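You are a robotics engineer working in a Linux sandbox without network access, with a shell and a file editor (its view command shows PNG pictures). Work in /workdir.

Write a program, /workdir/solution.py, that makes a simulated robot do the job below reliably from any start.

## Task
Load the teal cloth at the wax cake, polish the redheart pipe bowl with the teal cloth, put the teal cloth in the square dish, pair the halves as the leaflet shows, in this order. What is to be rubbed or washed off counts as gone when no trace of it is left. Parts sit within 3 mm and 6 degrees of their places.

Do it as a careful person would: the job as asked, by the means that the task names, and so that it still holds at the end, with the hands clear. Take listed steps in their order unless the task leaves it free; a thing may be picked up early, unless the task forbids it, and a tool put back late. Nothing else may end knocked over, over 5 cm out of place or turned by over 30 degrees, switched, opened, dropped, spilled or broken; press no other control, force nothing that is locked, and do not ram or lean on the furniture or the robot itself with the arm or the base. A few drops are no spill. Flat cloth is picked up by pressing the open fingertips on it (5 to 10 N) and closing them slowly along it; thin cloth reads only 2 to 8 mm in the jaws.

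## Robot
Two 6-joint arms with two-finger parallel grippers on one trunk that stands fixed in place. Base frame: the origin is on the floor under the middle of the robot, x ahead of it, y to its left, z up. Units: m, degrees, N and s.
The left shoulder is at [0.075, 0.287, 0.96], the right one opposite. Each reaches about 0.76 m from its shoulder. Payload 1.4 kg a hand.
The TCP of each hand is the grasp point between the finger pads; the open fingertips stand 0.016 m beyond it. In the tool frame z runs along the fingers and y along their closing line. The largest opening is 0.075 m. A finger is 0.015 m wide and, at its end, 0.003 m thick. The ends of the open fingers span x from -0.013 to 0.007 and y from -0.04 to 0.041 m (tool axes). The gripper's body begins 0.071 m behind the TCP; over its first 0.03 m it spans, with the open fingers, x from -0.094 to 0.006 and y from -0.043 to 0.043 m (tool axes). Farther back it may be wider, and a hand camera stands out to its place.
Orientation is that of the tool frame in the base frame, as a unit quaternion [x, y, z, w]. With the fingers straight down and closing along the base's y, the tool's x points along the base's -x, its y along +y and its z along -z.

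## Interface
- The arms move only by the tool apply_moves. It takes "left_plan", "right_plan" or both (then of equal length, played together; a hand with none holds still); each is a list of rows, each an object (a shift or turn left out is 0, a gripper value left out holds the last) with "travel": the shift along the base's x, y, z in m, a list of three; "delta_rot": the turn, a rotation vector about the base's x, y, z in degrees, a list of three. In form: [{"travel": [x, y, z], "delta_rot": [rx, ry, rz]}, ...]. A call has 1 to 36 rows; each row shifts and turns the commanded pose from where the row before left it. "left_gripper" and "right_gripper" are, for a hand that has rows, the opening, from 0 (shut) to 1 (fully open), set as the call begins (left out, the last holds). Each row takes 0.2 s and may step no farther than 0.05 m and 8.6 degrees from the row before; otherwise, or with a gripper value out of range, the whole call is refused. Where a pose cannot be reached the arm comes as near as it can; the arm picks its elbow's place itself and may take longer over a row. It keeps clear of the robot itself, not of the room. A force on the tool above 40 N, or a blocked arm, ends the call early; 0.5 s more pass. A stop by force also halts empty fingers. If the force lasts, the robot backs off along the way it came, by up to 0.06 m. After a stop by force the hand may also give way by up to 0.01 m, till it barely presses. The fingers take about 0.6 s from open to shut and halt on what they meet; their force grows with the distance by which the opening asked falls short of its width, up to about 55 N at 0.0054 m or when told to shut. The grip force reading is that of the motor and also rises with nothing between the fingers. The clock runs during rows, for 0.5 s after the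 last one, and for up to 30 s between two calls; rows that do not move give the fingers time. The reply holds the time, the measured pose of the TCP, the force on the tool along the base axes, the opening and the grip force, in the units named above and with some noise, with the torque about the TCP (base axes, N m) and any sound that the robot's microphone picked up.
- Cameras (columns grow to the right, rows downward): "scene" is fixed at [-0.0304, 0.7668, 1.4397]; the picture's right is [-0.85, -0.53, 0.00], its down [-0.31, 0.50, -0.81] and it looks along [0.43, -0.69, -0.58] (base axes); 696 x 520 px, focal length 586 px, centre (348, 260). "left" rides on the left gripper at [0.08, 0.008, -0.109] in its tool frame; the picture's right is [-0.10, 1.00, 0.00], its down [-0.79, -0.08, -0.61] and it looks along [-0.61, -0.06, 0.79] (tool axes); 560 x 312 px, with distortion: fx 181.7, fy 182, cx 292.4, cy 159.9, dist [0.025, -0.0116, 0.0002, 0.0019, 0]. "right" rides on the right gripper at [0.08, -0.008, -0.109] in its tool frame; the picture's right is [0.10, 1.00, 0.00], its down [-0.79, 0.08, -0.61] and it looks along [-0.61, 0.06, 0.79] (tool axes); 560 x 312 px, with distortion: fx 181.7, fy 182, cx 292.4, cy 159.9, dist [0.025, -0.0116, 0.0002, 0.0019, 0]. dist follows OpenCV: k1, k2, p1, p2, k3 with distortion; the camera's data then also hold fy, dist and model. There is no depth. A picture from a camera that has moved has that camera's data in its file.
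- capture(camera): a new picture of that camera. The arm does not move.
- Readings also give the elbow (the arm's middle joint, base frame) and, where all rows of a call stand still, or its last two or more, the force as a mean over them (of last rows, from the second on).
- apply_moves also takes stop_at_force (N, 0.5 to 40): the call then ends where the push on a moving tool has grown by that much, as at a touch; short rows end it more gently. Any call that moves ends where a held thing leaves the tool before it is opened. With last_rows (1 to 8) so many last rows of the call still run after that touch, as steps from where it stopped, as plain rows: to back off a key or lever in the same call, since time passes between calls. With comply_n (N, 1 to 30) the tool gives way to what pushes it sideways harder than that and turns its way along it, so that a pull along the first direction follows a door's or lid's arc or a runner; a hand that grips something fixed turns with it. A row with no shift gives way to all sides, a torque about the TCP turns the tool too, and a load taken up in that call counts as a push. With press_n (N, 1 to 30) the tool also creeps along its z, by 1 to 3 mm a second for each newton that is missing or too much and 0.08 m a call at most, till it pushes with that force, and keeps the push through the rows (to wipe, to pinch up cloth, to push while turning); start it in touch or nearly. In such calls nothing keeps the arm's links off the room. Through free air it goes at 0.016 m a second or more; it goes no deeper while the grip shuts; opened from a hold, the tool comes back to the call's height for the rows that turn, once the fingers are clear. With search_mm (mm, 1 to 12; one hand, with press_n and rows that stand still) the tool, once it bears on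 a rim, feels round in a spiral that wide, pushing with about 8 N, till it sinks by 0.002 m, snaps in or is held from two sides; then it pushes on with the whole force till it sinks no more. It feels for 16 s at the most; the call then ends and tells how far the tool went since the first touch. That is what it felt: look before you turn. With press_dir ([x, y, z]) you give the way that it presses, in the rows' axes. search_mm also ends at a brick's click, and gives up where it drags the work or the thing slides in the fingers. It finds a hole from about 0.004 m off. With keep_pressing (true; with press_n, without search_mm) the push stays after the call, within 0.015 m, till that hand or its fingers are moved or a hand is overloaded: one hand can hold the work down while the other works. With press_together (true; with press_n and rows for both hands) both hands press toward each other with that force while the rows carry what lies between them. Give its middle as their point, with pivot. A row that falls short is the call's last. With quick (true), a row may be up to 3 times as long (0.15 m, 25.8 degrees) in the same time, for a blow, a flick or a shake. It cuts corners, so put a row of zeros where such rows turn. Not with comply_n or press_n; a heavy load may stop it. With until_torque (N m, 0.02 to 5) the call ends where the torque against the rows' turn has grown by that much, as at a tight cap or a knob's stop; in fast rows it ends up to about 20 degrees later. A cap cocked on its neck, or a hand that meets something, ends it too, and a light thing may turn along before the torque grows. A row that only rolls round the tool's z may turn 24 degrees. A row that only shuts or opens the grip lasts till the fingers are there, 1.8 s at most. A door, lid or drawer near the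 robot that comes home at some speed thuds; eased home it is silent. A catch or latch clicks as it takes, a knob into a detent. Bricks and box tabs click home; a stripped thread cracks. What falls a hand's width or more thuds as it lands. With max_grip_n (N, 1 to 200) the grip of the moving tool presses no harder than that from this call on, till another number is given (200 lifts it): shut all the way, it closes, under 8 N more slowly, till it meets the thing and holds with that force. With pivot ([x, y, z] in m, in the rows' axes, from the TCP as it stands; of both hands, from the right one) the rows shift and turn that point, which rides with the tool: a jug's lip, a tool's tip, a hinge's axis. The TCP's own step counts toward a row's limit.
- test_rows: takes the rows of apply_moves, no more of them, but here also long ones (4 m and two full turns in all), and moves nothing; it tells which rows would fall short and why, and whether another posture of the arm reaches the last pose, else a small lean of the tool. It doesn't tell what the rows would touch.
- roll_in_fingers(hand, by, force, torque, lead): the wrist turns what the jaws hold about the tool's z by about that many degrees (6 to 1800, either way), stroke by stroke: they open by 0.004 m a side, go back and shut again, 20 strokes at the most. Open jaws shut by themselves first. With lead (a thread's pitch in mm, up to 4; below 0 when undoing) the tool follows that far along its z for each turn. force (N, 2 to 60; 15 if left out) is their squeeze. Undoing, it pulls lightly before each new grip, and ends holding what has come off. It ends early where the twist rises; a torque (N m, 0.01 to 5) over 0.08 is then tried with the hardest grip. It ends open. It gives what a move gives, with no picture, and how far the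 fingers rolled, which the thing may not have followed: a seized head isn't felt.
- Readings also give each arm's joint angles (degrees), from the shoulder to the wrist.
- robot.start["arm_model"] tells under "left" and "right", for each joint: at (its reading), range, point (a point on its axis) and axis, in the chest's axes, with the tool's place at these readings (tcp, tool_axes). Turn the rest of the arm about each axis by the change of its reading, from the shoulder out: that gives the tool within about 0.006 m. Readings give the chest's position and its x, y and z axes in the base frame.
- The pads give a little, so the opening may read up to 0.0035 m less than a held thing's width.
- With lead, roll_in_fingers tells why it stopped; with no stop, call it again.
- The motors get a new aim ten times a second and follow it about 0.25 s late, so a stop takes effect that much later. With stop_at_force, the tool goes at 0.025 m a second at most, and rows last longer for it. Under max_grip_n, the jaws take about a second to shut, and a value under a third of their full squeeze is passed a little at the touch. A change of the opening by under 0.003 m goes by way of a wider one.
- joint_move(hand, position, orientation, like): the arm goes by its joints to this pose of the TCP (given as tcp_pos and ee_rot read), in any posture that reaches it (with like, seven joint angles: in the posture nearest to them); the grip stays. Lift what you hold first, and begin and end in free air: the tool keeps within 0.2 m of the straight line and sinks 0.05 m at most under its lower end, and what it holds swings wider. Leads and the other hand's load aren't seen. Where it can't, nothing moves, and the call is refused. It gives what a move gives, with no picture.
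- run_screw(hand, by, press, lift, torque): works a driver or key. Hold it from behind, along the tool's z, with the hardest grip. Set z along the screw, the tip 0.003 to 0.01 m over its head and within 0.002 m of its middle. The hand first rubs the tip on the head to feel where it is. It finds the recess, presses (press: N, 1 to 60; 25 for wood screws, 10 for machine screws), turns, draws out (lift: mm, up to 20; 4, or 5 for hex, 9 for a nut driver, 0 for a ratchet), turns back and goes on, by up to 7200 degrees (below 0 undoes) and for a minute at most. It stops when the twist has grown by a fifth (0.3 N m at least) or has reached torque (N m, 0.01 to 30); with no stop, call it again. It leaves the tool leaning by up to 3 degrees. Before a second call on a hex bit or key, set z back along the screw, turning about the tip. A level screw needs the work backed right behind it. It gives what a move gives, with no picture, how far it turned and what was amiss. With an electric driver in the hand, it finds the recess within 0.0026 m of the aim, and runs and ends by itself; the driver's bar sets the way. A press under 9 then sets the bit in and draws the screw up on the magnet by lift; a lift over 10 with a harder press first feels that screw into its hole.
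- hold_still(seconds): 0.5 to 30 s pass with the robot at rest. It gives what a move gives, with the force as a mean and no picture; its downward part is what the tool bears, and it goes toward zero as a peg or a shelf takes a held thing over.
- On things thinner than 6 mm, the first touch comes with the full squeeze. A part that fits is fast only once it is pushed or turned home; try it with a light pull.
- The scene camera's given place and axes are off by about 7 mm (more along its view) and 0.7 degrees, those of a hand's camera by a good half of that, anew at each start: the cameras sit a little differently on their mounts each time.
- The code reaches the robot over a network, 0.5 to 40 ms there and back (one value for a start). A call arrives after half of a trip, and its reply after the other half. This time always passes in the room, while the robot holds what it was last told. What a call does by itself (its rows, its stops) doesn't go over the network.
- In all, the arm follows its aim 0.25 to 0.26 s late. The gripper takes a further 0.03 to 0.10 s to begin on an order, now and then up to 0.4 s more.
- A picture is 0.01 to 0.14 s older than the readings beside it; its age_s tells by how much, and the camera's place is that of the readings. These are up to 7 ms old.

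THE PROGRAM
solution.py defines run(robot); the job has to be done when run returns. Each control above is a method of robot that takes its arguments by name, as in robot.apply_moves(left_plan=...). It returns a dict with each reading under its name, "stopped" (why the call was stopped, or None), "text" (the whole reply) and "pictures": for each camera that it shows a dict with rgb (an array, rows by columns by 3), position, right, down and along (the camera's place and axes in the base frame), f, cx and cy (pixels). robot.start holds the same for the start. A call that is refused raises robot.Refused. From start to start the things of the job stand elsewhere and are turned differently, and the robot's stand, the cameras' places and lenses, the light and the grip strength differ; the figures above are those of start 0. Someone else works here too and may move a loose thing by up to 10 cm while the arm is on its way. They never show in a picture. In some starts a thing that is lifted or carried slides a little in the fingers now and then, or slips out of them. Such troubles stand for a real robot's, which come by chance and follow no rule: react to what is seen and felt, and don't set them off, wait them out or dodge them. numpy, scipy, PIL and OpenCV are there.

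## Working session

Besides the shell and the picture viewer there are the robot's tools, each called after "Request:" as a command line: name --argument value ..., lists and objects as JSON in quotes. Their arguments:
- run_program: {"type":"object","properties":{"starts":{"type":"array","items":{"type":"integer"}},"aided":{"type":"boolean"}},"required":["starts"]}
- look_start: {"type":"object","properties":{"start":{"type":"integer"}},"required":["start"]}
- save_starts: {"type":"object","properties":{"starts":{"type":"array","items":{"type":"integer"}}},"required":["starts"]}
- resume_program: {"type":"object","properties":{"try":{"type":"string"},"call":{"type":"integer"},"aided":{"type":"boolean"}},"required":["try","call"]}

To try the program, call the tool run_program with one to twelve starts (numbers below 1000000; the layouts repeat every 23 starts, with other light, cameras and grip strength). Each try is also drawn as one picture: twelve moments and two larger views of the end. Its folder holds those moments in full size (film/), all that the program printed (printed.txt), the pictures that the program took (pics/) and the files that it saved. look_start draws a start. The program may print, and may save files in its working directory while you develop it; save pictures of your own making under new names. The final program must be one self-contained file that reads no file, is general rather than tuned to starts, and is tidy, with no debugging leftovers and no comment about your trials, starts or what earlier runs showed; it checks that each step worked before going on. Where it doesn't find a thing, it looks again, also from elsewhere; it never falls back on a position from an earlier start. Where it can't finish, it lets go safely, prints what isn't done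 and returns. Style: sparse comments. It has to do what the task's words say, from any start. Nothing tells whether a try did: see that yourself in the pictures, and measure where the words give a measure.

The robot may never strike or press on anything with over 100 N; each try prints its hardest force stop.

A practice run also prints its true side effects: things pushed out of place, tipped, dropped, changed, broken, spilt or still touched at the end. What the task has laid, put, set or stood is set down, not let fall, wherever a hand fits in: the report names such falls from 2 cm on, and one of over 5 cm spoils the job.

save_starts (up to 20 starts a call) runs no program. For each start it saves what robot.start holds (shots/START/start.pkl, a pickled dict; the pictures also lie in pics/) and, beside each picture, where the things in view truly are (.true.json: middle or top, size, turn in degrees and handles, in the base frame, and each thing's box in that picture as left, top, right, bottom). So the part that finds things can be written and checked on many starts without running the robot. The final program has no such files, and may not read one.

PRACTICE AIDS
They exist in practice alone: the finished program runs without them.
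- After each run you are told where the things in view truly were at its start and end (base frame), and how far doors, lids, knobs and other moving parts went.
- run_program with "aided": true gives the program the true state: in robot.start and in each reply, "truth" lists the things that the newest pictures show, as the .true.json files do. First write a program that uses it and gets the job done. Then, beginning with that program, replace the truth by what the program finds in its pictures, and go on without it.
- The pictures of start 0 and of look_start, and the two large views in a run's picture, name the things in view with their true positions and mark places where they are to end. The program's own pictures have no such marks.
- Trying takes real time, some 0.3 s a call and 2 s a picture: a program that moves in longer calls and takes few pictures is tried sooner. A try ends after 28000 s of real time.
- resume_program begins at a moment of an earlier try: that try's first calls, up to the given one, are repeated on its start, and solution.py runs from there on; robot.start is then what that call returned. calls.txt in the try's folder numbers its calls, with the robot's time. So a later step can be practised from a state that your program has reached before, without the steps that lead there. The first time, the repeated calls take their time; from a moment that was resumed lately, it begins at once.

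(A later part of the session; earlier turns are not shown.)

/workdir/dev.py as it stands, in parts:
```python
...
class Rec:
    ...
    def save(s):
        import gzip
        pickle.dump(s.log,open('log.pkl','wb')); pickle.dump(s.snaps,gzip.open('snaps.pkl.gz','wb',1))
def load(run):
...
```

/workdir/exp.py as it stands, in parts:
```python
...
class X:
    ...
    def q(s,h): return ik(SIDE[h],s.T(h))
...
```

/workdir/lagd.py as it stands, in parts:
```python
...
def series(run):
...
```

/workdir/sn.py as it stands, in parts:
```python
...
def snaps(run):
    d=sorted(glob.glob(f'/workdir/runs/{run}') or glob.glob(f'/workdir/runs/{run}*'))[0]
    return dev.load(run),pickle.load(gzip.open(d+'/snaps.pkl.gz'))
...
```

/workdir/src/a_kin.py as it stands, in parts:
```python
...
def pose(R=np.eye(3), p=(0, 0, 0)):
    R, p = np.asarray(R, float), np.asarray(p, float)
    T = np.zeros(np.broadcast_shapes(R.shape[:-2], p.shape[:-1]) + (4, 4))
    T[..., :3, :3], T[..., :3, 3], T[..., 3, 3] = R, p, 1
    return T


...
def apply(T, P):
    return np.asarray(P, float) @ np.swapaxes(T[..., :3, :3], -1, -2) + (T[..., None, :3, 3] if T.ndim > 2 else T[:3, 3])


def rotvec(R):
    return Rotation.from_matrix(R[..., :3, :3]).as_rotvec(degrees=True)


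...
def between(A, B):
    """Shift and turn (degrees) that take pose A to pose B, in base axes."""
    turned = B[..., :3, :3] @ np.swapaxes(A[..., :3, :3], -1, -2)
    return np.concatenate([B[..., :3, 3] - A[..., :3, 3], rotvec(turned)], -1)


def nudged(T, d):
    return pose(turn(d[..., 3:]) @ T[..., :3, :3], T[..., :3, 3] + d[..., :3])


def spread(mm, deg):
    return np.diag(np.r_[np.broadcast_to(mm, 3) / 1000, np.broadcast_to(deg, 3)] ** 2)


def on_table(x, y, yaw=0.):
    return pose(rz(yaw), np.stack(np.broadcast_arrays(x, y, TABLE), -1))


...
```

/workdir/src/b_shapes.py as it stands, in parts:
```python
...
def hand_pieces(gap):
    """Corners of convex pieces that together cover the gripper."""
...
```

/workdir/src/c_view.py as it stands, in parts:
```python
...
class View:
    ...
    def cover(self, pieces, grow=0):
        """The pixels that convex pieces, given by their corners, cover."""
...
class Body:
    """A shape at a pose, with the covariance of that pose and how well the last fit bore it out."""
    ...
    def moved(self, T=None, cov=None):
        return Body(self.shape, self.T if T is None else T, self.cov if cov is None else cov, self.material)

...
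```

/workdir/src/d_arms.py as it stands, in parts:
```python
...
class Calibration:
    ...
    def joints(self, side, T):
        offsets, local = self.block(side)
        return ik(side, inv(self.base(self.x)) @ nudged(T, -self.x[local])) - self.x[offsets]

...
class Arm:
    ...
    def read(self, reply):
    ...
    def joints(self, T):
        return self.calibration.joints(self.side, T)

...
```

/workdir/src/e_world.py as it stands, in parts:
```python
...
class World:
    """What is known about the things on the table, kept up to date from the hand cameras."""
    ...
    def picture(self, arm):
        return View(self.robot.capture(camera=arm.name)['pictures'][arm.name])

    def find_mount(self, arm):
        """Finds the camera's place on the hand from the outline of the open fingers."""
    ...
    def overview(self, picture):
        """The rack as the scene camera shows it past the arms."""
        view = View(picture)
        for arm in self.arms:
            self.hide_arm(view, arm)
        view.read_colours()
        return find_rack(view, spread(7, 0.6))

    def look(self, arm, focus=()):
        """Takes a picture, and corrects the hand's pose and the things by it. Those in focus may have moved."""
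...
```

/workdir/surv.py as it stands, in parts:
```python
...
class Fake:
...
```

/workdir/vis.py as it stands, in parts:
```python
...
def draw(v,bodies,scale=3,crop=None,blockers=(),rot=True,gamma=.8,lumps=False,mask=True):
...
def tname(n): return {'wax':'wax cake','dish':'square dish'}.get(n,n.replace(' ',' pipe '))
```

```bash
cd /workdir && python3 - <<'E'
from lagd import *
for run in ('016_start0','016_start3'):
    S=[o for o in series(run) if o['h']=='left']
    f=lambda v:' '.join(f'{x:5.2f}' for x in v)
    print(run,'q',f(S[1]['q']))
    for o in S[1:5]: print(o['i'],'dq',f(o['q']-o['q0']),'lag',f(o['c']-o['q']))
    R=S[5:105]
    for j in range(6):
        print(j,'q  ',' '.join(f"{(o['q'][j]-R[0]['q0'][j])*100:.0f}" for o in R))
    print('lag ends',f(R[44]['c']-R[44]['q']),'|',f(R[-1]['c']-R[-1]['q']))
    for k in range(12):
        a,b,c=S[105+3*k:108+3*k]; print('lag',f(a['c']-a['q']),'| later dq',f(b['q']-a['q']),'|',f(c['q']-b['q']))
E
```

```text
016_start0 q -17.89 39.02 92.01  8.90 11.53 13.29
3 dq -37.51 47.02 -30.40 -48.49 14.24 31.76 lag -0.54  1.31 -1.13 -1.80  1.23  1.19
5 dq -0.02 -0.01 -0.09 -0.19  0.16  0.20 lag -0.52  1.32 -1.03 -1.61  1.06  0.99
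6 dq -0.01 -0.01 -0.01 -0.02  0.00 -0.00 lag -0.52  1.33 -1.02 -1.59  1.06  0.99
7 dq -0.00 -0.00 -0.01 -0.00 -0.00  0.00 lag -0.51  1.33 -1.01 -1.59  1.06  0.99
0 q   0 2 -0 0 -1 -1 0 12 8 17 14 20 23 21 21 31 33 32 32 35 36 36 40 41 42 60 58 60 61 64 82 83 87 99 100 101 101 105 110 124 125 129 132 144 154 154 154 153 154 153 153 153 145 135 141 138 140 133 123 121 125 124 122 119 115 113 113 113 111 110 109 110 95 93 91 72 73 68 60 49 39 31 28 24 24 25 19 6 6 -7 -7 -18 -21 -35 -41 -49 -51 -51 -55 -57
1 q   2 4 1 1 2 3 2 -1 2 1 2 2 1 -2 0 -1 -2 -7 -8 -7 -10 -9 -10 -11 -14 -16 -19 -20 -23 -19 -21 -21 -38 -41 -41 -62 -80 -92 -101 -103 -112 -120 -158 -170 -181 -183 -183 -183 -183 -183 -184 -187 -183 -182 -182 -182 -183 -187 -183 -181 -181 -181 -181 -181 -181 -178 -178 -178 -179 -179 -177 -173 -171 -172 -169 -170 -168 -158 -153 -131 -131 -109 -107 -78 -71 -65 -42 -17 0 1 12 17 17 49 50 49 58 101 119 129
2 q   -7 -8 -8 -8 -8 -9 -9 -10 -11 -9 -9 -10 -10 -10 -11 -12 -11 9 8 42 60 62 62 119 121 123 124 124 130 129 151 154 190 190 191 210 210 242 252 256 261 272 333 341 349 348 348 349 349 350 350 352 349 350 350 349 349 351 348 341 341 341 340 338 337 332 332 331 272 270 263 259 259 229 222 221 200 182 176 171 168 141 143 61 58 54 51 51 23 21 22 21 20 -38 -40 -39 -47 -119 -121 -129
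3 q   2 -19 -58 -99 -108 -109 -109 -108 -180 -179 -179 -179 -179 -179 -181 -181 -180 -211 -211 -228 -239 -247 -248 -299 -318 -317 -318 -316 -319 -320 -330 -337 -369 -379 -379 -390 -389 -417 -428 -431 -438 -449 -508 -529 -530 -530 -530 -529 -529 -529 -529 -529 -530 -529 -529 -530 -530 -529 -530 -528 -528 -529 -529 -530 -530 -528 -530 -530 -488 -469 -467 -471 -471 -429 -419 -419 -410 -399 -401 -389 -391 -389 -357 -299 -281 -278 -278 -279 -278 -277 -278 -279 -279 -238 -230 -228 -226 -158 -140 -139
4 q   11 20 29 40 79 82 82 81 88 103 102 109 110 120 157 161 161 172 180 183 183 192 190 209 220 220 248 251 251 271 271 272 292 298 298 322 329 352 359 359 382 381 380 383 382 382 382 390 390 390 390 389 390 392 390 389 381 391 392 389 382 379 379 378 380 379 361 361 359 358 340 330 332 311 311 310 280 279 281 280 278 279 217 221 220 212 209 212 190 187 190 171 171 169 171 160 149 120 121 120
5 q   1 3 9 20 62 72 71 69 71 101 99 111 113 130 131 130 150 159 159 161 161 199 202 211 220 218 233 239 239 250 273 280 290 290 290 310 310 322 321 321 330 330 349 361 359 359 359 359 359 359 359 359 350 360 359 352 352 353 352 350 352 351 351 349 349 350 348 348 341 342 329 320 320 309 310 309 290 289 290 259 262 261 252 252 250 221 211 211 192 190 192 180 178 151 152 141 137 120 122 119
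lag ends  0.65 -2.26  0.89 -0.79  0.84  0.99 | -0.55  1.24 -0.92  0.80 -0.94 -1.01
lag  0.37  1.46  1.00 -1.09  1.16  1.17 | later dq -0.02  0.03  0.00 -0.10  0.41  0.20 |  0.00  0.01  0.01  0.00  0.00 -0.00
lag  0.17  1.62  0.77 -0.90  1.17  1.26 | later dq  0.07  0.03  0.01 -0.00 -0.00  0.17 |  0.00 -0.01  0.07 -0.02 -0.00  0.00
lag  0.37  1.68  0.87 -1.40  0.94  1.10 | later dq  0.01  0.02  0.06 -0.21 -0.01  0.03 |  0.01  0.02  0.01  0.01 -0.00 -0.00
lag  0.36  1.50  0.58 -0.79  0.95  1.19 | later dq  0.02  0.00  0.01 -0.18  0.02  0.12 |  0.00  0.06 -0.01 -0.01  0.00 -0.00
lag  0.36  1.60  0.85 -1.23  1.06  1.00 | later dq -0.02 -0.02  0.06 -0.25  0.10  0.02 |  0.01  0.01  0.01  0.02 -0.00  0.08
lag  0.40  1.61  1.31 -1.66  0.77  0.95 | later dq  0.01  0.01  0.02 -0.17  0.01  0.07 |  0.01  0.02  0.01  0.00  0.00 -0.00
lag  0.16  1.80  0.66 -1.31  1.26  1.27 | later dq -0.03 -0.00  0.01 -0.10  0.49  0.41 |  0.01  0.06 -0.01  0.00  0.03  0.07
lag  0.35  1.35  0.89 -1.10  1.05  1.08 | later dq -0.00  0.03  0.11 -0.40  0.20  0.08 |  0.00 -0.00  0.09 -0.10  0.00 -0.00
lag  0.38  1.73  0.18 -0.69  0.98  1.07 | later dq -0.00 -0.01  0.09 -0.19  0.13  0.00 |  0.01  0.02  0.01  0.01 -0.03  0.01
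lag  0.44  1.55  0.90 -1.09  0.74  0.87 | later dq  0.05  0.01  0.01 -0.00  0.07  0.10 |  0.00  0.02  0.02  0.01 -0.00  0.00
lag  0.55  1.46  0.91 -1.10  0.73  0.87 | later dq  0.01  0.01  0.01  0.01  0.09  0.07 |  0.00  0.02  0.01 -0.00  0.00  0.00
lag  0.56  1.33  1.27 -1.40  0.86  0.97 | later dq  0.02  0.03  0.02 -0.19  0.11 -0.02 |  0.00  0.02  0.01 -0.00  0.00  0.00
016_start3 q -19.06 38.76 92.28  8.59 12.31 14.19
3 dq -38.46 46.66 -30.09 -49.08 14.90 32.70 lag -0.47  1.69 -1.65 -1.18  1.16  1.15
5 dq -0.01  0.04 -0.06 -0.18  0.30  0.31 lag -0.46  1.64 -1.59 -0.99  0.86  0.84
6 dq -0.02  0.01 -0.01 -0.00  0.08  0.08 lag -0.44  1.64 -1.58 -0.99  0.78  0.76
7 dq -0.00  0.02 -0.09  0.01 -0.00 -0.00 lag -0.43  1.62 -1.49 -1.00  0.78  0.76
0 q   -1 1 -0 1 1 3 -1 1 7 16 20 18 22 23 23 28 30 31 33 32 38 39 41 40 40 42 43 60 61 68 69 72 76 79 90 91 92 110 110 110 112 111 119 142 144 147 147 148 147 147 143 142 143 143 140 140 131 131 119 120 119 120 120 111 108 109 108 107 109 108 104 101 102 98 93 81 80 78 70 58 52 51 51 39 38 38 21 21 19 18 -1 -2 -4 -12 -15 -30 -30 -43 -44 -59
1 q   -0 1 6 1 5 -1 5 5 1 -1 -1 -1 -1 -1 -2 -3 -6 -6 -5 -4 -8 -7 -12 -12 -13 -15 -15 -15 -19 -21 -21 -24 -22 -34 -35 -36 -39 -84 -84 -90 -101 -101 -119 -121 -133 -150 -149 -149 -149 -150 -150 -150 -151 -151 -154 -155 -152 -153 -152 -152 -152 -152 -152 -148 -145 -145 -145 -146 -144 -142 -142 -143 -142 -141 -134 -136 -133 -122 -121 -118 -84 -72 -66 -64 -43 -26 -25 -5 1 5 9 23 24 54 59 67 67 93 95 106
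2 q   -33 -40 -42 -40 -42 -39 -43 -44 -42 -41 -42 -42 -42 -39 -42 -39 -33 -33 -35 -33 -30 81 86 86 86 86 86 86 112 118 127 149 159 177 178 178 179 247 247 249 247 247 251 256 257 309 310 310 310 310 309 310 310 310 315 315 311 310 308 307 307 307 306 294 287 276 275 274 257 219 219 219 196 187 178 126 118 105 106 101 57 58 36 37 30 17 16 -51 -50 -52 -51 -53 -54 -76 -91 -91 -92 -96 -102 -104
3 q   -2 -11 -21 -21 -21 -20 -21 -23 -23 -22 -102 -113 -113 -129 -132 -140 -142 -142 -142 -141 -140 -211 -223 -224 -223 -232 -232 -232 -250 -261 -292 -300 -301 -301 -302 -302 -302 -382 -382 -381 -383 -383 -379 -384 -391 -432 -441 -440 -440 -440 -442 -441 -440 -441 -444 -444 -439 -439 -442 -443 -443 -444 -444 -444 -442 -444 -444 -444 -442 -430 -430 -430 -422 -402 -401 -362 -341 -333 -332 -329 -282 -281 -272 -272 -270 -271 -272 -201 -201 -201 -200 -201 -202 -164 -151 -150 -151 -153 -151 -154
4 q   2 1 2 2 31 34 59 63 61 69 73 71 72 84 122 132 132 132 154 172 170 182 182 191 200 221 222 222 222 221 270 272 273 281 289 303 303 309 331 340 353 372 369 379 381 380 381 380 380 380 382 382 372 372 371 371 372 372 370 370 370 360 360 362 370 360 360 360 311 318 320 301 291 292 291 290 291 291 281 289 261 253 242 242 231 220 221 190 191 182 180 170 161 141 139 140 131 130 129 130
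5 q   1 1 1 0 22 31 52 53 52 61 72 73 72 80 111 115 114 114 132 152 152 172 182 200 202 202 202 203 224 230 231 251 261 260 263 271 271 282 300 303 313 322 324 332 364 371 371 363 363 371 363 364 372 372 362 363 362 361 362 362 362 363 362 361 361 354 362 362 341 343 344 332 333 302 300 293 293 283 273 272 261 243 234 231 209 203 193 191 183 171 173 161 141 144 134 132 122 110 103 93
lag ends  0.83 -2.45  1.34 -1.59  0.57  0.72 | -0.44  1.76 -1.65  1.53 -1.32 -0.97
lag  0.41  1.80  0.55 -1.18  1.18  1.15 | later dq  0.01  0.01  0.01 -0.00  0.00  0.02 |  0.01  0.01  0.01  0.01  0.02 -0.01
lag  0.53  1.87  0.31 -1.11  1.07  1.12 | later dq  0.00 -0.00  0.10 -0.30  0.11  0.19 |  0.02  0.02  0.01  0.00  0.06  0.00
lag  0.40  1.67  0.75 -1.37  1.17  1.13 | later dq -0.00  0.01  0.09 -0.21  0.18  0.20 |  0.01  0.02  0.04 -0.07  0.02 -0.01
lag  0.54  1.46  0.84 -1.49  0.97  1.16 | later dq  0.03  0.01  0.01 -0.02  0.08  0.13 |  0.01  0.01  0.01  0.00  0.00 -0.00
lag  0.56  1.34  1.05 -1.67  0.86  0.93 | later dq  0.02  0.00 -0.00 -0.20  0.10  0.09 | -0.01  0.01  0.01 -0.00  0.08  0.00
lag  0.34  1.37  1.12 -1.60  1.27  1.22 | later dq  0.00  0.00  0.06 -0.24  0.19  0.19 |  0.03  0.01  0.01  0.01  0.00 -0.01
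lag  0.66  1.56  0.93 -1.79  0.87  0.76 | later dq  0.06  0.01  0.02 -0.08 -0.01  0.01 |  0.02  0.00  0.06 -0.04  0.00 -0.00
lag  0.41  1.55  0.84 -1.58  1.09  1.04 | later dq  0.04  0.03  0.01 -0.20  0.02  0.08 |  0.01 -0.02  0.07 -0.02  0.00 -0.00
lag  0.47  1.81  0.80 -1.51  0.99  1.12 | later dq -0.00  0.11 -0.00 -0.02  0.13 -0.02 |  0.01  0.02  0.04 -0.01 -0.00  0.08
lag  0.46  1.79  0.34 -0.89  0.95  1.24 | later dq  0.00  0.03  0.01  0.01  0.08  0.10 |  0.02  0.04  0.01 -0.01  0.00 -0.00
lag  0.54  1.73  0.50 -1.21  0.96  0.76 | later dq  0.00  0.01 -0.00 -0.11  0.10  0.12 |  0.04 -0.02  0.07 -0.02 -0.02 -0.00
lag  0.60  1.65  0.53 -1.08  0.88  0.95 | later dq  0.02 -0.02  0.07 -0.11  0.01  0.02 |  0.01  0.01  0.01  0.00  0.00 -0.00
```

```bash
cd /workdir && cat > bl.py <<'E'
from surv import *
for run in sys.argv[1:]:
    log=dev.load(run); f=Fake(log); w=World(f); w.rack=w.overview(f.start['pictures']['scene']).moved(cov=spread(.01,.01)); a=w.left; first=None
    for n,k,r in log[1:]:
        if n!='capture':
            for b in w.arms: b.read(r)
            continue
        f.next=r
        if first is None:
            print('mount',w.find_mount(a)); v=w.look(a); v=w.look(a); print(v.score,v.rack)
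        v=w.picture(a); v.T=a.T@a.mount; v.hidden=v.cover([apply(a.T,p) for p in hand_pieces(a.gap)],2)
        rk=w.rack.moved(); cov=fit(v,[rk],spread(5,1),(),(5,3,2,1.6,1.6))
        T=v.T@inv(a.mount)
        if first is None: first=(T,a.T,a.q)
        f_=lambda x:' '.join(f'{y:5.2f}' for y in x)
        e=between(a.T,T)*[1e3,1e3,1e3,1,1,1]
        print('dq',f_(a.q-first[2]),'| seen-read',f_(e),'| joints',f_(a.joints(T)-a.q),f'{rk.support:.2f}')
E
python3 bl.py 016_start0
```

```text
mount True
0.0 False
dq  0.00  0.00  0.00  0.00  0.00  0.00 | seen-read  2.27 -5.87  0.99  0.87  2.45  2.26 | joints -0.95  2.45 -5.95  6.66  2.04  2.54 0.55
dq -0.03 -0.02 -0.11 -0.21  0.17  0.20 | seen-read  0.29 -5.83  1.24  0.97  1.22  1.61 | joints -1.10  1.31 -3.39  3.94  2.13  1.80 0.46
dq -0.03 -0.01 -0.19 -0.79  0.45  0.30 | seen-read -0.56 -6.12  1.54  1.13  1.12  1.90 | joints -1.28  1.15 -3.17  3.91  2.59  2.02 0.46
dq -0.04  0.01 -0.20 -1.30  0.98  0.92 | seen-read -0.28 -5.86  1.31  1.01  1.03  1.68 | joints -1.18  1.11 -2.97  3.59  2.34  1.81 0.45
dq  0.05  0.00 -0.22 -2.01  1.05  0.91 | seen-read -0.43 -4.53  2.02  0.83  1.67  1.36 | joints -0.86  1.14 -3.56  4.62  1.66  1.54 0.41
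dq  0.17 -0.00 -0.21 -2.00  1.26  1.31 | seen-read -1.88 -5.69  2.56  0.95  1.20  1.53 | joints -1.17  0.71 -2.70  3.85  2.18  1.73 0.41
dq  0.18 -0.02 -0.22 -2.02  1.74  1.51 | seen-read  2.06 -7.02  2.47  1.04  4.00  2.41 | joints -1.03  3.26 -8.66 10.24  2.00  2.90 0.58
dq  0.29 -0.09 -0.03 -2.31  1.89  1.79 | seen-read  1.60 -7.43  2.77  1.13  4.30  2.38 | joints -1.09  3.34 -9.05 10.87  2.03  2.92 0.56
dq  0.33 -0.12  0.48 -2.60  2.00  1.81 | seen-read -0.86 -6.08  2.41  0.83  2.17  2.07 | joints -1.12  1.46 -4.54  6.01  2.18  2.42 0.48
dq  0.38 -0.13  1.08 -3.20  2.26  2.31 | seen-read  3.05 -6.30  2.07  0.50  4.56  1.80 | joints -0.60  3.44 -9.17 10.84  0.83  2.51 0.61
dq  0.55 -0.21  1.13 -3.38  2.65  2.53 | seen-read -2.56 -6.27  2.56  1.04  0.64  1.76 | joints -1.40  0.38 -1.84  2.90  2.70  1.90 0.44
dq  0.61 -0.21  1.17 -3.41  2.88  2.70 | seen-read -2.70 -6.26  3.32  1.04  1.33  2.05 | joints -1.38  0.64 -2.90  4.46  2.70  2.27 0.46
dq  0.84 -0.40  1.79 -3.90  3.09  3.10 | seen-read -2.69 -6.29  2.73  1.01  1.34  1.89 | joints -1.35  0.66 -2.78  4.29  2.57  2.15 0.47
dq  0.99 -0.64  1.98 -4.10  3.39  3.30 | seen-read -3.21 -5.93  2.71  1.09  0.87  1.78 | joints -1.39  0.32 -1.91  3.29  2.69  1.91 0.45
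dq  1.07 -1.03  2.41 -4.48  3.76  3.41 | seen-read -2.02 -6.23  3.23  1.07  1.37  1.73 | joints -1.32  0.72 -3.04  4.50  2.50  1.93 0.43
dq  1.26 -1.22  2.61 -4.69  3.98  3.50 | seen-read -3.33 -5.84  3.07  0.95  1.53  2.01 | joints -1.32  0.55 -2.81  4.66  2.56  2.26 0.48
dq  1.51 -1.83  3.38 -5.51  3.99  3.79 | seen-read -2.69 -6.26  3.69  1.28  1.64  1.83 | joints -1.42  0.70 -3.29  5.11  2.75  1.96 0.41
dq  1.50 -1.85  3.38 -5.50  4.07  3.79 | seen-read -3.91 -6.20  3.35  0.99  1.51  2.32 | joints -1.47  0.46 -2.75  4.77  2.94  2.54 0.48
dq  1.50 -1.86  3.38 -5.50  4.07  3.79 | seen-read -3.27 -5.84  3.21  0.93  1.54  2.26 | joints -1.37  0.57 -2.91  4.82  2.79  2.47 0.47
dq  1.32 -1.84  3.38 -5.50  4.08  3.80 | seen-read  1.32 -5.12  2.56  0.84  3.85  2.38 | joints -0.86  2.58 -7.53  9.66  1.92  2.75 0.53
dq  1.37 -1.85  3.37 -5.51  3.98  3.72 | seen-read  0.80 -6.46  3.63  1.19  3.98  2.74 | joints -1.19  2.68 -8.06 10.43  2.57  3.10 0.52
dq  1.18 -1.83  3.30 -5.49  4.06  3.70 | seen-read -0.99 -6.48  0.99  0.92  0.84  1.92 | joints -1.36  0.90 -2.47  3.25  2.71  2.05 0.45
dq  1.19 -1.83  3.29 -5.50  3.95  3.71 | seen-read  2.36 -5.80  1.27  0.78  2.88  2.40 | joints -0.98  2.45 -6.44  7.74  2.19  2.69 0.52
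dq  1.10 -1.80  3.20 -5.49  3.96  3.70 | seen-read  3.60 -4.80  0.82  0.57  3.47  2.22 | joints -0.66  2.90 -7.42  8.73  1.58  2.56 0.52
dq  1.08 -1.81  2.61 -5.09  3.76  3.61 | seen-read  1.70 -5.28  1.24  0.73  2.01  2.08 | joints -0.97  1.83 -4.84  5.78  2.15  2.25 0.47
dq  1.07 -1.75  2.48 -4.91  3.47  3.40 | seen-read  0.18 -5.59  1.29  0.88  1.23  2.09 | joints -1.19  1.23 -3.35  4.16  2.59  2.15 0.46
dq  0.88 -1.71  2.11 -4.40  3.28  3.30 | seen-read -1.44 -5.83  1.62  1.03  0.05  1.40 | joints -1.32  0.33 -1.14  1.54  2.58  1.35 0.42
dq  0.66 -1.60  1.70 -4.20  2.96  3.09 | seen-read -1.65 -5.05  1.50  0.88 -0.14  1.31 | joints -1.19  0.13 -0.64  0.97  2.37  1.24 0.38
dq  0.36 -1.33  1.57 -4.12  2.95  2.82 | seen-read  0.57 -5.40 -1.02  0.54 -0.42  0.93 | joints -1.00  0.59 -0.59  0.02  1.80  0.98 0.45
dq  0.21 -0.80  0.50 -3.20  2.38  2.72 | seen-read -0.83 -3.07  0.67  0.40 -0.23  0.88 | joints -0.70  0.06 -0.21  0.28  1.41  0.86 0.40
dq  0.16 -0.44  0.40 -2.98  2.26  2.31 | seen-read -0.85 -5.51  1.82  1.03  0.57  1.81 | joints -1.25  0.71 -2.19  2.81  2.66  1.78 0.42
dq -0.10 -0.01  0.10 -2.98  2.04  2.10 | seen-read -1.28 -5.43  1.74  1.10  0.15  1.56 | joints -1.28  0.43 -1.42  1.87  2.66  1.47 0.42
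dq -0.24  0.15  0.09 -3.00  1.87  1.98 | seen-read  0.17 -5.55  0.45  0.80  0.37  1.25 | joints -1.07  0.83 -1.90  2.01  2.03  1.32 0.41
dq -0.52  0.47 -0.51 -2.49  1.77  1.61 | seen-read -0.70 -3.46  1.04  0.65  0.18  1.12 | joints -0.80  0.34 -1.05  1.36  1.71  1.08 0.40
dq -0.58  1.17 -1.32 -1.61  1.37  1.42 | seen-read  1.52 -5.26  0.05  0.55  0.83  0.97 | joints -0.79  1.25 -2.78  2.77  1.35  1.19 0.45
```

```bash
cd /workdir && cat > bl.py <<'E'
from surv import *
for run in sys.argv[1:]:
    log=dev.load(run); f=Fake(log); w=World(f); w.rack=Body(SHAPES['rack'],on_table(.585,.110),material='wood'); a=w.left; first=None; ims=[]
    for n,k,r in log[1:]:
        if n!='capture':
            for b in w.arms: b.read(r)
            continue
        f.next=r
        if first is None:
            print('mount',w.find_mount(a)); v=w.look(a); v=w.look(a); print(v.score,v.rack)
        v=w.picture(a); v.hidden=v.cover([apply(a.T,p) for p in hand_pieces(a.gap)],2)
        best=None; rng=np.random.default_rng(0)
        for k in range(150 if first is None else 1):
            v.T=nudged(a.T,rng.normal(size=6)*[.007,.007,.007,2,2,2] if first is None else off)@a.mount
            rk=w.rack.moved(); cov=fit(v,[rk],spread(5,1),(),(5,3,2,1.6,1.6))
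            if best is None or rk.support*rk.seen>best[0]: best=(rk.support*rk.seen,v.T,rk.support)
        v.T=best[1]; T=v.T@inv(a.mount); off=between(a.T,T)
        if first is None: first=(T,a.T,a.q); save([draw(v,[rk],2)],1)
        f_=lambda x:' '.join(f'{y:5.2f}' for y in x)
        e=between(a.T,T)*[1e3,1e3,1e3,1,1,1]
        print('dq',f_(a.q-first[2]),'| seen-read',f_(e),'| joints',f_(a.joints(T)-a.q),f'{best[2]:.2f}')
E
python3 bl.py 016_start0
```

```text
mount True
0.0 False
dq  0.00  0.00  0.00  0.00  0.00  0.00 | seen-read -1.17  4.92 -4.26 -0.13  1.43  0.84 | joints  0.60  0.66 -0.84  1.61 -0.28  0.55 0.86
dq -0.03 -0.02 -0.11 -0.21  0.17  0.20 | seen-read -0.66  4.85 -4.38 -0.13  1.26  0.91 | joints  0.58  0.69 -0.79  1.38 -0.18  0.59 0.84
dq -0.03 -0.01 -0.19 -0.79  0.45  0.30 | seen-read -0.88  4.81 -4.65 -0.17  1.18  0.91 | joints  0.56  0.63 -0.58  1.15 -0.17  0.62 0.84
dq -0.04  0.01 -0.20 -1.30  0.98  0.92 | seen-read -0.62  4.52 -4.64 -0.14  1.21  0.85 | joints  0.54  0.70 -0.73  1.27 -0.17  0.58 0.83
dq  0.05  0.00 -0.22 -2.01  1.05  0.91 | seen-read -0.72  3.53 -4.78 -0.19  1.45  0.75 | joints  0.47  0.84 -1.09  1.71 -0.27  0.63 0.84
dq  0.17 -0.00 -0.21 -2.00  1.26  1.31 | seen-read -0.95  2.43 -4.77 -0.19  1.42  0.71 | joints  0.33  0.85 -1.09  1.69 -0.20  0.70 0.81
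dq  0.18 -0.02 -0.22 -2.02  1.74  1.51 | seen-read -1.06  2.41 -5.16 -0.24  1.52  0.61 | joints  0.37  0.89 -1.13  1.77 -0.35  0.65 0.83
dq  0.29 -0.09 -0.03 -2.31  1.89  1.79 | seen-read -1.28  1.56 -5.42 -0.21  1.56  0.52 | joints  0.27  0.94 -1.18  1.81 -0.33  0.65 0.81
dq  0.33 -0.12  0.48 -2.60  2.00  1.81 | seen-read -1.30  1.30 -5.62 -0.17  1.37  0.52 | joints  0.21  0.90 -0.95  1.45 -0.22  0.64 0.82
dq  0.38 -0.13  1.08 -3.20  2.26  2.31 | seen-read -0.92  0.74 -4.95 -0.22  1.38  0.47 | joints  0.18  0.92 -1.16  1.64 -0.28  0.65 0.84
dq  0.55 -0.21  1.13 -3.38  2.65  2.53 | seen-read -1.39  1.21 -6.11 -0.24  1.54  0.48 | joints  0.24  0.99 -1.09  1.65 -0.36  0.66 0.83
dq  0.61 -0.21  1.17 -3.41  2.88  2.70 | seen-read -1.39  1.04 -5.77 -0.24  1.49  0.52 | joints  0.21  0.95 -1.08  1.66 -0.29  0.71 0.83
dq  0.84 -0.40  1.79 -3.90  3.09  3.10 | seen-read -1.39  0.93 -6.20 -0.24  1.60  0.44 | joints  0.22  1.04 -1.19  1.78 -0.37  0.65 0.84
dq  0.99 -0.64  1.98 -4.10  3.39  3.30 | seen-read -2.30 -0.77 -5.49  0.15  1.84  0.96 | joints -0.21  1.14 -1.73  2.70  0.49  1.18 0.80
dq  1.07 -1.03  2.41 -4.48  3.76  3.41 | seen-read -1.82  0.43 -5.76 -0.22  1.79  0.69 | joints  0.10  1.05 -1.46  2.31 -0.14  0.95 0.78
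dq  1.26 -1.22  2.61 -4.69  3.98  3.50 | seen-read -1.64  0.83 -6.13 -0.25  1.47  0.51 | joints  0.17  0.93 -0.95  1.55 -0.26  0.72 0.79
dq  1.51 -1.83  3.38 -5.51  3.99  3.79 | seen-read -1.21  0.41 -6.41 -0.18  1.80  0.50 | joints  0.14  1.20 -1.55  2.23 -0.24  0.75 0.76
dq  1.50 -1.85  3.38 -5.50  4.07  3.79 | seen-read -1.51 -0.81 -5.38  0.08  1.99  0.91 | joints -0.15  1.28 -2.12  3.08  0.37  1.16 0.79
dq  1.50 -1.86  3.38 -5.50  4.07  3.79 | seen-read -1.62 -0.55 -5.03  0.12  1.88  1.01 | joints -0.17  1.19 -1.98  2.95  0.49  1.19 0.78
dq  1.32 -1.84  3.38 -5.50  4.08  3.80 | seen-read -1.26  0.98 -4.80  0.12  1.79  1.22 | joints -0.01  1.13 -1.89  2.84  0.55  1.22 0.79
dq  1.37 -1.85  3.37 -5.51  3.98  3.72 | seen-read -1.10  0.96 -4.62  0.08  1.81  1.21 | joints  0.00  1.14 -1.96  2.91  0.50  1.23 0.76
dq  1.18 -1.83  3.30 -5.49  4.06  3.70 | seen-read -1.04  2.30 -4.59  0.03  1.79  1.41 | joints  0.15  1.08 -1.85  2.85  0.51  1.30 0.76
dq  1.19 -1.83  3.29 -5.50  3.95  3.71 | seen-read  0.12  4.33 -4.95 -0.27  1.92  1.01 | joints  0.61  1.17 -1.95  2.78 -0.31  0.87 0.78
dq  1.10 -1.80  3.20 -5.49  3.96  3.70 | seen-read  0.20  4.94 -5.00 -0.29  1.79  1.04 | joints  0.67  1.10 -1.74  2.51 -0.32  0.84 0.79
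dq  1.08 -1.81  2.61 -5.09  3.76  3.61 | seen-read  0.14  5.04 -4.65 -0.30  1.80  1.20 | joints  0.66  1.07 -1.79  2.62 -0.21  0.97 0.79
dq  1.07 -1.75  2.48 -4.91  3.47  3.40 | seen-read  0.21  4.99 -4.51 -0.23  1.86  1.19 | joints  0.64  1.11 -1.93  2.79 -0.18  0.95 0.79
dq  0.88 -1.71  2.11 -4.40  3.28  3.30 | seen-read  0.45  5.19 -4.02 -0.27  1.97  1.17 | joints  0.70  1.13 -2.15  3.06 -0.28  0.94 0.78
dq  0.66 -1.60  1.70 -4.20  2.96  3.09 | seen-read  0.92  5.29 -4.10 -0.27  2.06  1.16 | joints  0.74  1.26 -2.40  3.26 -0.34  0.92 0.79
dq  0.36 -1.33  1.57 -4.12  2.95  2.82 | seen-read  0.45  5.54 -4.16 -0.16  1.87  1.23 | joints  0.69  1.10 -2.01  2.87 -0.15  0.90 0.81
dq  0.21 -0.80  0.50 -3.20  2.38  2.72 | seen-read  0.36  5.22 -4.36 -0.31  1.78  1.15 | joints  0.70  1.06 -1.81  2.58 -0.30  0.92 0.77
dq  0.16 -0.44  0.40 -2.98  2.26  2.31 | seen-read  0.06  5.10 -3.80 -0.13  1.70  1.28 | joints  0.59  0.97 -1.75  2.59 -0.00  0.96 0.78
dq -0.10 -0.01  0.10 -2.98  2.04  2.10 | seen-read  0.06  5.63 -4.15 -0.18  1.40  1.22 | joints  0.65  0.81 -1.21  1.88 -0.06  0.84 0.81
dq -0.24  0.15  0.09 -3.00  1.87  1.98 | seen-read -0.00  5.38 -4.12 -0.16  1.44  1.22 | joints  0.62  0.83 -1.28  1.98 -0.04  0.87 0.80
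dq -0.52  0.47 -0.51 -2.49  1.77  1.61 | seen-read  0.06  5.17 -4.17 -0.10  1.32  1.27 | joints  0.56  0.83 -1.19  1.79  0.10  0.89 0.81
dq -0.58  1.17 -1.32 -1.61  1.37  1.42 | seen-read  0.15  5.57 -3.49 -0.13  1.12  1.20 | joints  0.61  0.65 -0.92  1.47  0.03  0.77 0.82
```

```bash
cd /workdir
cat > ht.py <<'E'
"""ht.py RUN first last: held-part estimate against truth (rack frame)"""
from sn import *
log,S=snaps(sys.argv[1]); c=np.array([t for t in log[0][2]['truth'] if t['name']=='teal cloth'][0]['centre'])
for k in range(int(sys.argv[2]),int(sys.argv[3])+1):
    s=S[k-1]
    if not s['held']: continue
    n,T,m=s['held']; t=[t for t in log[s['call']][2]['truth'] if t['name']==tname(n)]
    sh=SHAPES[n.split()[1]]; E=inv(s['rack'])@T; mid=apply(E,(-.0014*('stem' in n),0,.0174 if 'bowl' in n else .0134))
    print(k,s['call'],n[:3],'est',mid*1e3,rotvec(E),f'{m:.2f} {s["score"]:.2f}','true',t and ((np.array(t[0]['centre'])-c-(.130,.108,-.002))*1e3,{a:b for a,b in t[0].items() if a not in('name','centre','box','size','pixels')}))
E
python3 ht.py 015 62 76;python3 ht.py 015 98 118
```

```text
62 207 red est [  -4.11 -124.37   44.24] [-0.28 -0.1   0.34] 0.85 0.72 true (array([  -3., -125.,   45.]), {'yaw': -1.0, 'tilt': 1, 'foot_top_z': [0.767, 0.803]})
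63 209 red est [  -3.92 -126.3    33.9 ] [-0.09  0.55 -0.16] 0.94 0.70 true (array([  -3., -127.,   34.]), {'yaw': -2.0, 'tilt': 1, 'foot_top_z': [0.756, 0.792]})
64 212 red est [   0.51 -128.27   35.05] [-0.15 -0.55 -0.22] 0.81 0.68 true (array([  -0., -129.,   36.]), {'yaw': -2.0, 'tilt': 1, 'foot_top_z': [0.758, 0.794]})
65 215 red est [  -1.48 -120.3    32.92] [ 0.46  0.82 -0.04] 0.87 0.64 true (array([  -1., -121.,   34.]), {'yaw': -1.0, 'tilt': 0, 'foot_top_z': [0.756, 0.791]})
66 218 red est [  -2.12 -121.38   30.43] [-0.39  9.19  0.29] 0.86 0.72 true (array([  -0., -122.,   35.]), {'yaw': -1.0, 'tilt': 1, 'foot_top_z': [0.757, 0.793]})
67 221 red est [  -3.82 -118.04   31.8 ] [1.44 1.5  0.16] 0.78 0.69 true (array([  -2., -119.,   36.]), {'yaw': -1.0, 'tilt': 8, 'foot_top_z': [0.755, 0.797]})
68 223 red est [  -3.38 -118.1    31.46] [ 1.45  1.29 -0.47] 0.82 0.66 true (array([  -2., -119.,   36.]), {'yaw': -1.0, 'tilt': 8, 'foot_top_z': [0.755, 0.797]})
69 225 red est [  -2.23 -118.46   31.5 ] [ 1.5   1.11 -0.27] 0.82 0.70 true (array([  -2., -119.,   36.]), {'yaw': -1.0, 'tilt': 8, 'foot_top_z': [0.755, 0.797]})
70 227 red est [  -2.65 -118.8    31.59] [1.17 0.84 0.2 ] 0.72 0.70 true (array([  -2., -119.,   36.]), {'yaw': -1.0, 'tilt': 8, 'foot_top_z': [0.755, 0.797]})
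71 230 red est [  -2.35 -120.2    31.85] [1.29 0.28 0.24] 0.65 0.71 true (array([  -2., -121.,   36.]), {'yaw': -1.0, 'tilt': 9, 'foot_top_z': [0.755, 0.798]})
72 233 red est [  -3.47 -123.48   32.39] [ 0.77 -0.1  -0.13] 0.83 0.73 true (array([  -2., -124.,   37.]), {'yaw': -1.0, 'tilt': 9, 'foot_top_z': [0.756, 0.799]})
73 236 red est [  -3.72 -123.37   32.57] [ 0.97 -0.23 -0.18] 0.81 0.72 true (array([  -2., -124.,   37.]), {'yaw': -1.0, 'tilt': 9, 'foot_top_z': [0.756, 0.799]})
74 239 red est [  -2.95 -123.68   32.4 ] [ 0.8  -0.31 -0.03] 0.83 0.74 true (array([  -2., -124.,   37.]), {'yaw': -1.0, 'tilt': 9, 'foot_top_z': [0.756, 0.798]})
75 241 red est [  -1.52 -123.81   30.54] [ 0.74 -0.28  0.13] 0.86 0.75 true (array([  -2., -124.,   35.]), {'yaw': -1.0, 'tilt': 9, 'foot_top_z': [0.754, 0.796]})
76 243 red est [  -2.   -123.82   26.54] [ 0.64 -0.26  0.05] 0.85 0.77 true (array([  -2., -124.,   31.]), {'yaw': -1.0, 'tilt': 9, 'foot_top_z': [0.75, 0.792]})
98 306 box est [ -6.   125.11  63.2 ] [-0.13  0.08 -0.9 ] 0.83 0.82 true (array([ -6., 124.,  64.]), {'yaw': -1.0, 'tilt': 0, 'foot_top_z': [0.786, 0.822]})
99 308 box est [ -6.9  123.37  43.13] [0.11 0.49 0.23] 0.87 0.79 true (array([ -5., 123.,  43.]), {'yaw': 0.0, 'tilt': 0, 'foot_top_z': [0.765, 0.801]})
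100 310 box est [ -6.   122.06  43.21] [ 0.04  0.19 -0.08] 0.88 0.81 true (array([ -3., 122.,  43.]), {'yaw': 0.0, 'tilt': 1, 'foot_top_z': [0.766, 0.801]})
101 313 box est [ -5.77 122.27  43.59] [-0.13  0.2  -0.31] 0.87 0.82 true (array([ -3., 123.,  43.]), {'yaw': -1.0, 'tilt': 1, 'foot_top_z': [0.765, 0.801]})
102 315 box est [ -5.49 123.87  43.83] [-0.03  0.1   0.07] 0.86 0.81 true (array([ -3., 124.,  43.]), {'yaw': 0.0, 'tilt': 1, 'foot_top_z': [0.765, 0.801]})
103 317 box est [ -2.47 124.8   33.52] [-0.05  0.59  0.14] 0.76 0.74 true (array([ -0., 125.,  33.]), {'yaw': 0.0, 'tilt': 0, 'foot_top_z': [0.756, 0.791]})
104 320 box est [ -2.07 124.79  33.29] [-0.04  0.45  0.26] 0.82 0.75 true (array([  1., 125.,  33.]), {'yaw': 0.0, 'tilt': 0, 'foot_top_z': [0.755, 0.791]})
105 323 box est [ -1.9  124.79  33.11] [0.06 0.48 0.16] 0.84 0.75 true (array([  1., 125.,  33.]), {'yaw': 0.0, 'tilt': 0, 'foot_top_z': [0.755, 0.791]})
106 326 box est [ -1.94 124.69  33.09] [0.18 0.53 0.06] 0.83 0.76 true (array([  1., 125.,  33.]), {'yaw': 0.0, 'tilt': 0, 'foot_top_z': [0.755, 0.791]})
107 329 box est [ -1.79 124.59  32.98] [0.12 0.57 0.07] 0.83 0.75 true (array([  1., 125.,  33.]), {'yaw': 0.0, 'tilt': 0, 'foot_top_z': [0.755, 0.79]})
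108 331 box est [ -0.42 124.64  32.27] [-0.03  0.24 -0.01] 0.75 0.72 true (array([  1., 125.,  32.]), {'yaw': 0.0, 'tilt': 0, 'foot_top_z': [0.755, 0.79]})
109 333 box est [ -0.73 124.09  31.96] [-0.13  0.2   0.22] 0.83 0.74 true (array([  1., 124.,  32.]), {'yaw': 0.0, 'tilt': 0, 'foot_top_z': [0.754, 0.79]})
110 335 box est [ -1.19 123.6   24.49] [-0.06 13.87 -0.15] 0.80 0.70 true (array([ -0., 124.,  28.]), {'yaw': -1.0, 'tilt': 0, 'foot_top_z': [0.75, 0.786]})
111 338 box est [ -1.86 130.43  38.72] [  1.05 -10.94  -0.25] 0.80 0.79 true (array([ -3., 129.,  38.]), {'yaw': 0.0, 'tilt': 12, 'foot_top_z': [0.755, 0.8]})
112 341 box est [ -2.76 122.05  33.15] [0.24 0.49 0.29] 0.90 0.74 true (array([ -2., 122.,  33.]), {'yaw': 0.0, 'tilt': 1, 'foot_top_z': [0.756, 0.791]})
113 344 box est [ -0.83 122.    32.6 ] [ 0.46  0.51 -0.08] 0.89 0.75 true (array([ -0., 122.,  34.]), {'yaw': 0.0, 'tilt': 1, 'foot_top_z': [0.756, 0.792]})
114 347 box est [ -0.11 118.02  34.15] [-0.59  0.27 -1.03] 0.82 0.74 true (array([ -0., 118.,  35.]), {'yaw': -1.0, 'tilt': 1, 'foot_top_z': [0.757, 0.793]})
115 349 box est [ -0.22 118.52  32.68] [-0.92  0.6  -1.38] 0.90 0.75 true (array([ -0., 118.,  33.]), {'yaw': -1.0, 'tilt': 1, 'foot_top_z': [0.755, 0.792]})
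116 351 box est [ -0.52 118.64  32.42] [-0.99  0.74 -1.32] 0.90 0.74 true (array([ -0., 118.,  33.]), {'yaw': -1.0, 'tilt': 1, 'foot_top_z': [0.755, 0.791]})
117 353 box est [ -1.02 119.56  32.73] [-0.79  0.29 -0.88] 0.90 0.74 true (array([ -0., 120.,  34.]), {'yaw': -1.0, 'tilt': 1, 'foot_top_z': [0.756, 0.792]})
118 356 box est [ -3.14 124.95  29.29] [ 0.35 14.26 -0.11] 0.81 0.70 true (array([ -0., 126.,  35.]), {'yaw': 0.0, 'tilt': 1, 'foot_top_z': [0.757, 0.793]})
```

```bash
cd /workdir && cat > pl.py <<'E'
from sn import *
from lagd import series
import glob
def play(S,h,j,half,lag):
    link=None; out={}
    for o in S:
        if o['h']!=h: continue
        if link is None: link=o['q0'][j]
        s=anchor=link; way=0
        for c in o['path'][:,j]:
            m=np.clip(s,c-lag-half,c+lag+half)-s
            if m*way<0: anchor=s
            if m: way=np.sign(m)
            s+=m
        link=np.clip(anchor,o['q'][j]-half,o['q'][j]+half); out[o['i']]=((link-o['q'][j])/half,o['q'],o)
    return out
for run in sys.argv[1:]:
    log,SN=snaps(run); S=series(run)
    for h in SIDE:
        PL=[play(S,h,j,.21,l) for j,l in enumerate((.5,1.8,1.2,1.3,.95,.95))]; rows=[]
        for s in SN:
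            if s['arm']!=h or s['score']<.68: continue
            i=max(k for k in PL[0] if k<s['call']); q=PL[0][i][1]
            rows.append((q,np.array([p[i][0] for p in PL]),s['T']@inv(s['mount'])))
        Q,Pl,T=map(np.array,zip(*rows))
        from scipy.optimize import least_squares
        def feats(Q):
            pit=np.radians(Q[:,1]+Q[:,2]+Q[:,3]-180); fo=np.radians(Q[:,1]+Q[:,2]-FORE_BEND)
            return pit,fo
        def res(x,m):
            pit,fo=feats(Q); q=Q+x[3:9]+Pl*x[9:15]*m[0]
            q[:,1]+=m[1]*x[15]*np.sin(np.radians(Q[:,1])); q[:,2]+=m[1]*x[16]*np.sin(fo); q[:,3]+=m[1]*x[17]*np.sin(pit); q[:,4]+=m[1]*x[18]*np.sin(np.radians(Q[:,4]))*np.cos(pit)
            e=between(pose(rz(x[2]),(x[0]/1e3,x[1]/1e3,0))@fk(SIDE[h],q),T)*[1e3,1e3,1e3,3,3,3]
            return np.r_[e.ravel(),x*.05]
        for m in ((0,0),(1,0),(1,1)):
            r=least_squares(res,np.zeros(19),args=(m,),loss='soft_l1'); e=r.fun[:-19].reshape(-1,6)/[1,1,1,3,3,3]
            print(run,h,len(Q),m,'rms',np.sqrt((e**2).mean(0)),'play',r.x[9:15],'flex',r.x[15:])
E
python3 pl.py 015 012; python3 - <<'E'
from lagd import *
import glob
rows=[]
for run in ['011','012','013','014','015','016_start0','016_start3']+[f'009_start{s}' for s in (2,6,11,12,14,19)]:
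    for o in series(run):
        if len(o['path'])<4 or fk(SIDE[o['h']],o['q'])[2,3]<.8: continue
        d=o['path'][-1]-o['path'][-4]; mono=(np.abs(np.sign(np.diff(o['path'][-4:],axis=0)).sum(0))==3)&(np.abs(d)>1.2)&(np.abs(o['q']-o['q0'])>1.5)
        rows.append((np.sign(d)*mono,o['q'],o['c']-o['q'],SIDE[o['h']],run))
W,Q,L,H=[np.array([r[k] for r in rows]) for k in range(4)]; RUN=np.array([r[4] for r in rows])
pit=np.radians(Q[:,1]+Q[:,2]+Q[:,3]-180); fo=np.radians(Q[:,1]+Q[:,2]-FORE_BEND); sh=np.radians(Q[:,1])
for j in range(6):
  for s in (-1,1):
    m=(W[:,j]==s)&(np.abs(L[:,j])<4); X=np.column_stack([np.ones(len(Q)),np.sin(sh),np.sin(fo),np.sin(pit),np.sin(np.radians(Q[:,4])),H])[m]
    b=np.linalg.lstsq(X,L[m,j],rcond=None)[0]
    print(j,s,m.sum(),f'mean {L[m,j].mean():.2f} sd {L[m,j].std():.2f} res {(L[m,j]-X@b).std():.2f}',b)
E
```

```text
015 left 71 (0, 0) rms [1.84 2.22 1.32 0.22 0.39 0.31] play [0. 0. 0. 0. 0. 0.] flex [0. 0. 0. 0.]
015 left 71 (1, 0) rms [1.28 1.44 1.1  0.21 0.3  0.28] play [0.28 0.16 0.11 0.11 0.07 0.15] flex [0. 0. 0. 0.]
015 left 71 (1, 1) rms [0.8  1.06 0.95 0.3  0.19 0.24] play [0.24 0.1  0.07 0.03 0.09 0.1 ] flex [ 0.59  0.8  -0.49 -0.72]
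015 right 41 (0, 0) rms [1.12 1.59 2.03 0.41 0.46 0.33] play [0. 0. 0. 0. 0. 0.] flex [0. 0. 0. 0.]
015 right 41 (1, 0) rms [0.83 1.03 2.08 0.43 0.44 0.27] play [ 0.18 -0.01  0.07 -0.01  0.15  0.16] flex [0. 0. 0. 0.]
015 right 41 (1, 1) rms [0.67 1.16 1.53 0.39 0.4  0.27] play [0.19 0.05 0.02 0.05 0.16 0.2 ] flex [ 0.83  0.2  -0.62 -0.17]
012 left 22 (0, 0) rms [0.77 1.66 1.17 0.28 0.33 0.23] play [0. 0. 0. 0. 0. 0.] flex [0. 0. 0. 0.]
012 left 22 (1, 0) rms [0.44 1.24 0.99 0.24 0.29 0.17] play [0.22 0.08 0.1  0.03 0.17 0.14] flex [0. 0. 0. 0.]
012 left 22 (1, 1) rms [0.28 1.23 0.91 0.26 0.24 0.17] play [0.21 0.09 0.07 0.05 0.17 0.13] flex [ 0.46  0.11 -0.14 -0.06]
012 right 7 (0, 0) rms [0.71 1.25 0.7  0.26 0.29 0.17] play [0. 0. 0. 0. 0. 0.] flex [0. 0. 0. 0.]
012 right 7 (1, 0) rms [0.43 0.25 0.6  0.22 0.2  0.13] play [0.19 0.08 0.06 0.21 0.07 0.03] flex [0. 0. 0. 0.]
012 right 7 (1, 1) rms [0.31 0.28 0.57 0.21 0.17 0.14] play [0.18 0.08 0.07 0.27 0.08 0.04] flex [0.4  1.51 0.51 0.72]
0 -1 107 mean -0.45 sd 0.28 res 0.20 [-1.64  0.32  1.03 -0.44 -0.25  0.07]
0 1 91 mean 0.39 sd 0.25 res 0.20 [ 1.46 -0.23 -0.89  0.49  0.25  0.05]
1 -1 90 mean -1.49 sd 0.49 res 0.23 [-1.88 -1.33  0.58 -0.36 -0.15  0.08]
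1 1 111 mean 1.36 sd 0.31 res 0.24 [0.66 1.17 0.24 0.08 0.   0.02]
2 -1 122 mean -1.26 sd 0.45 res 0.43 [-1.09  0.06 -0.04  0.42  0.19 -0.06]
2 1 75 mean 1.03 sd 0.41 res 0.38 [ 0.47  0.42  0.52  0.04 -0.23 -0.08]
3 -1 87 mean -1.43 sd 0.32 res 0.29 [-1.7  -0.4   0.79  0.68  0.21  0.03]
3 1 107 mean 1.08 sd 0.51 res 0.50 [-0.04  0.13  1.18  0.03  0.07  0.02]
4 -1 9 mean -1.31 sd 0.22 res 0.09 [ 2.18  0.5  -3.4   1.3   1.84  0.58]
4 1 6 mean 1.11 sd 0.10 res 0.00 [-23.78  -6.9   19.18 -25.83 -14.17  -1.5 ]
5 -1 38 mean -1.10 sd 0.36 res 0.26 [-1.55 -0.63  0.32 -0.86 -0.15 -0.02]
5 1 39 mean 1.16 sd 0.40 res 0.32 [ 1.06 -0.67  0.81  2.41  3.19  0.47]
```

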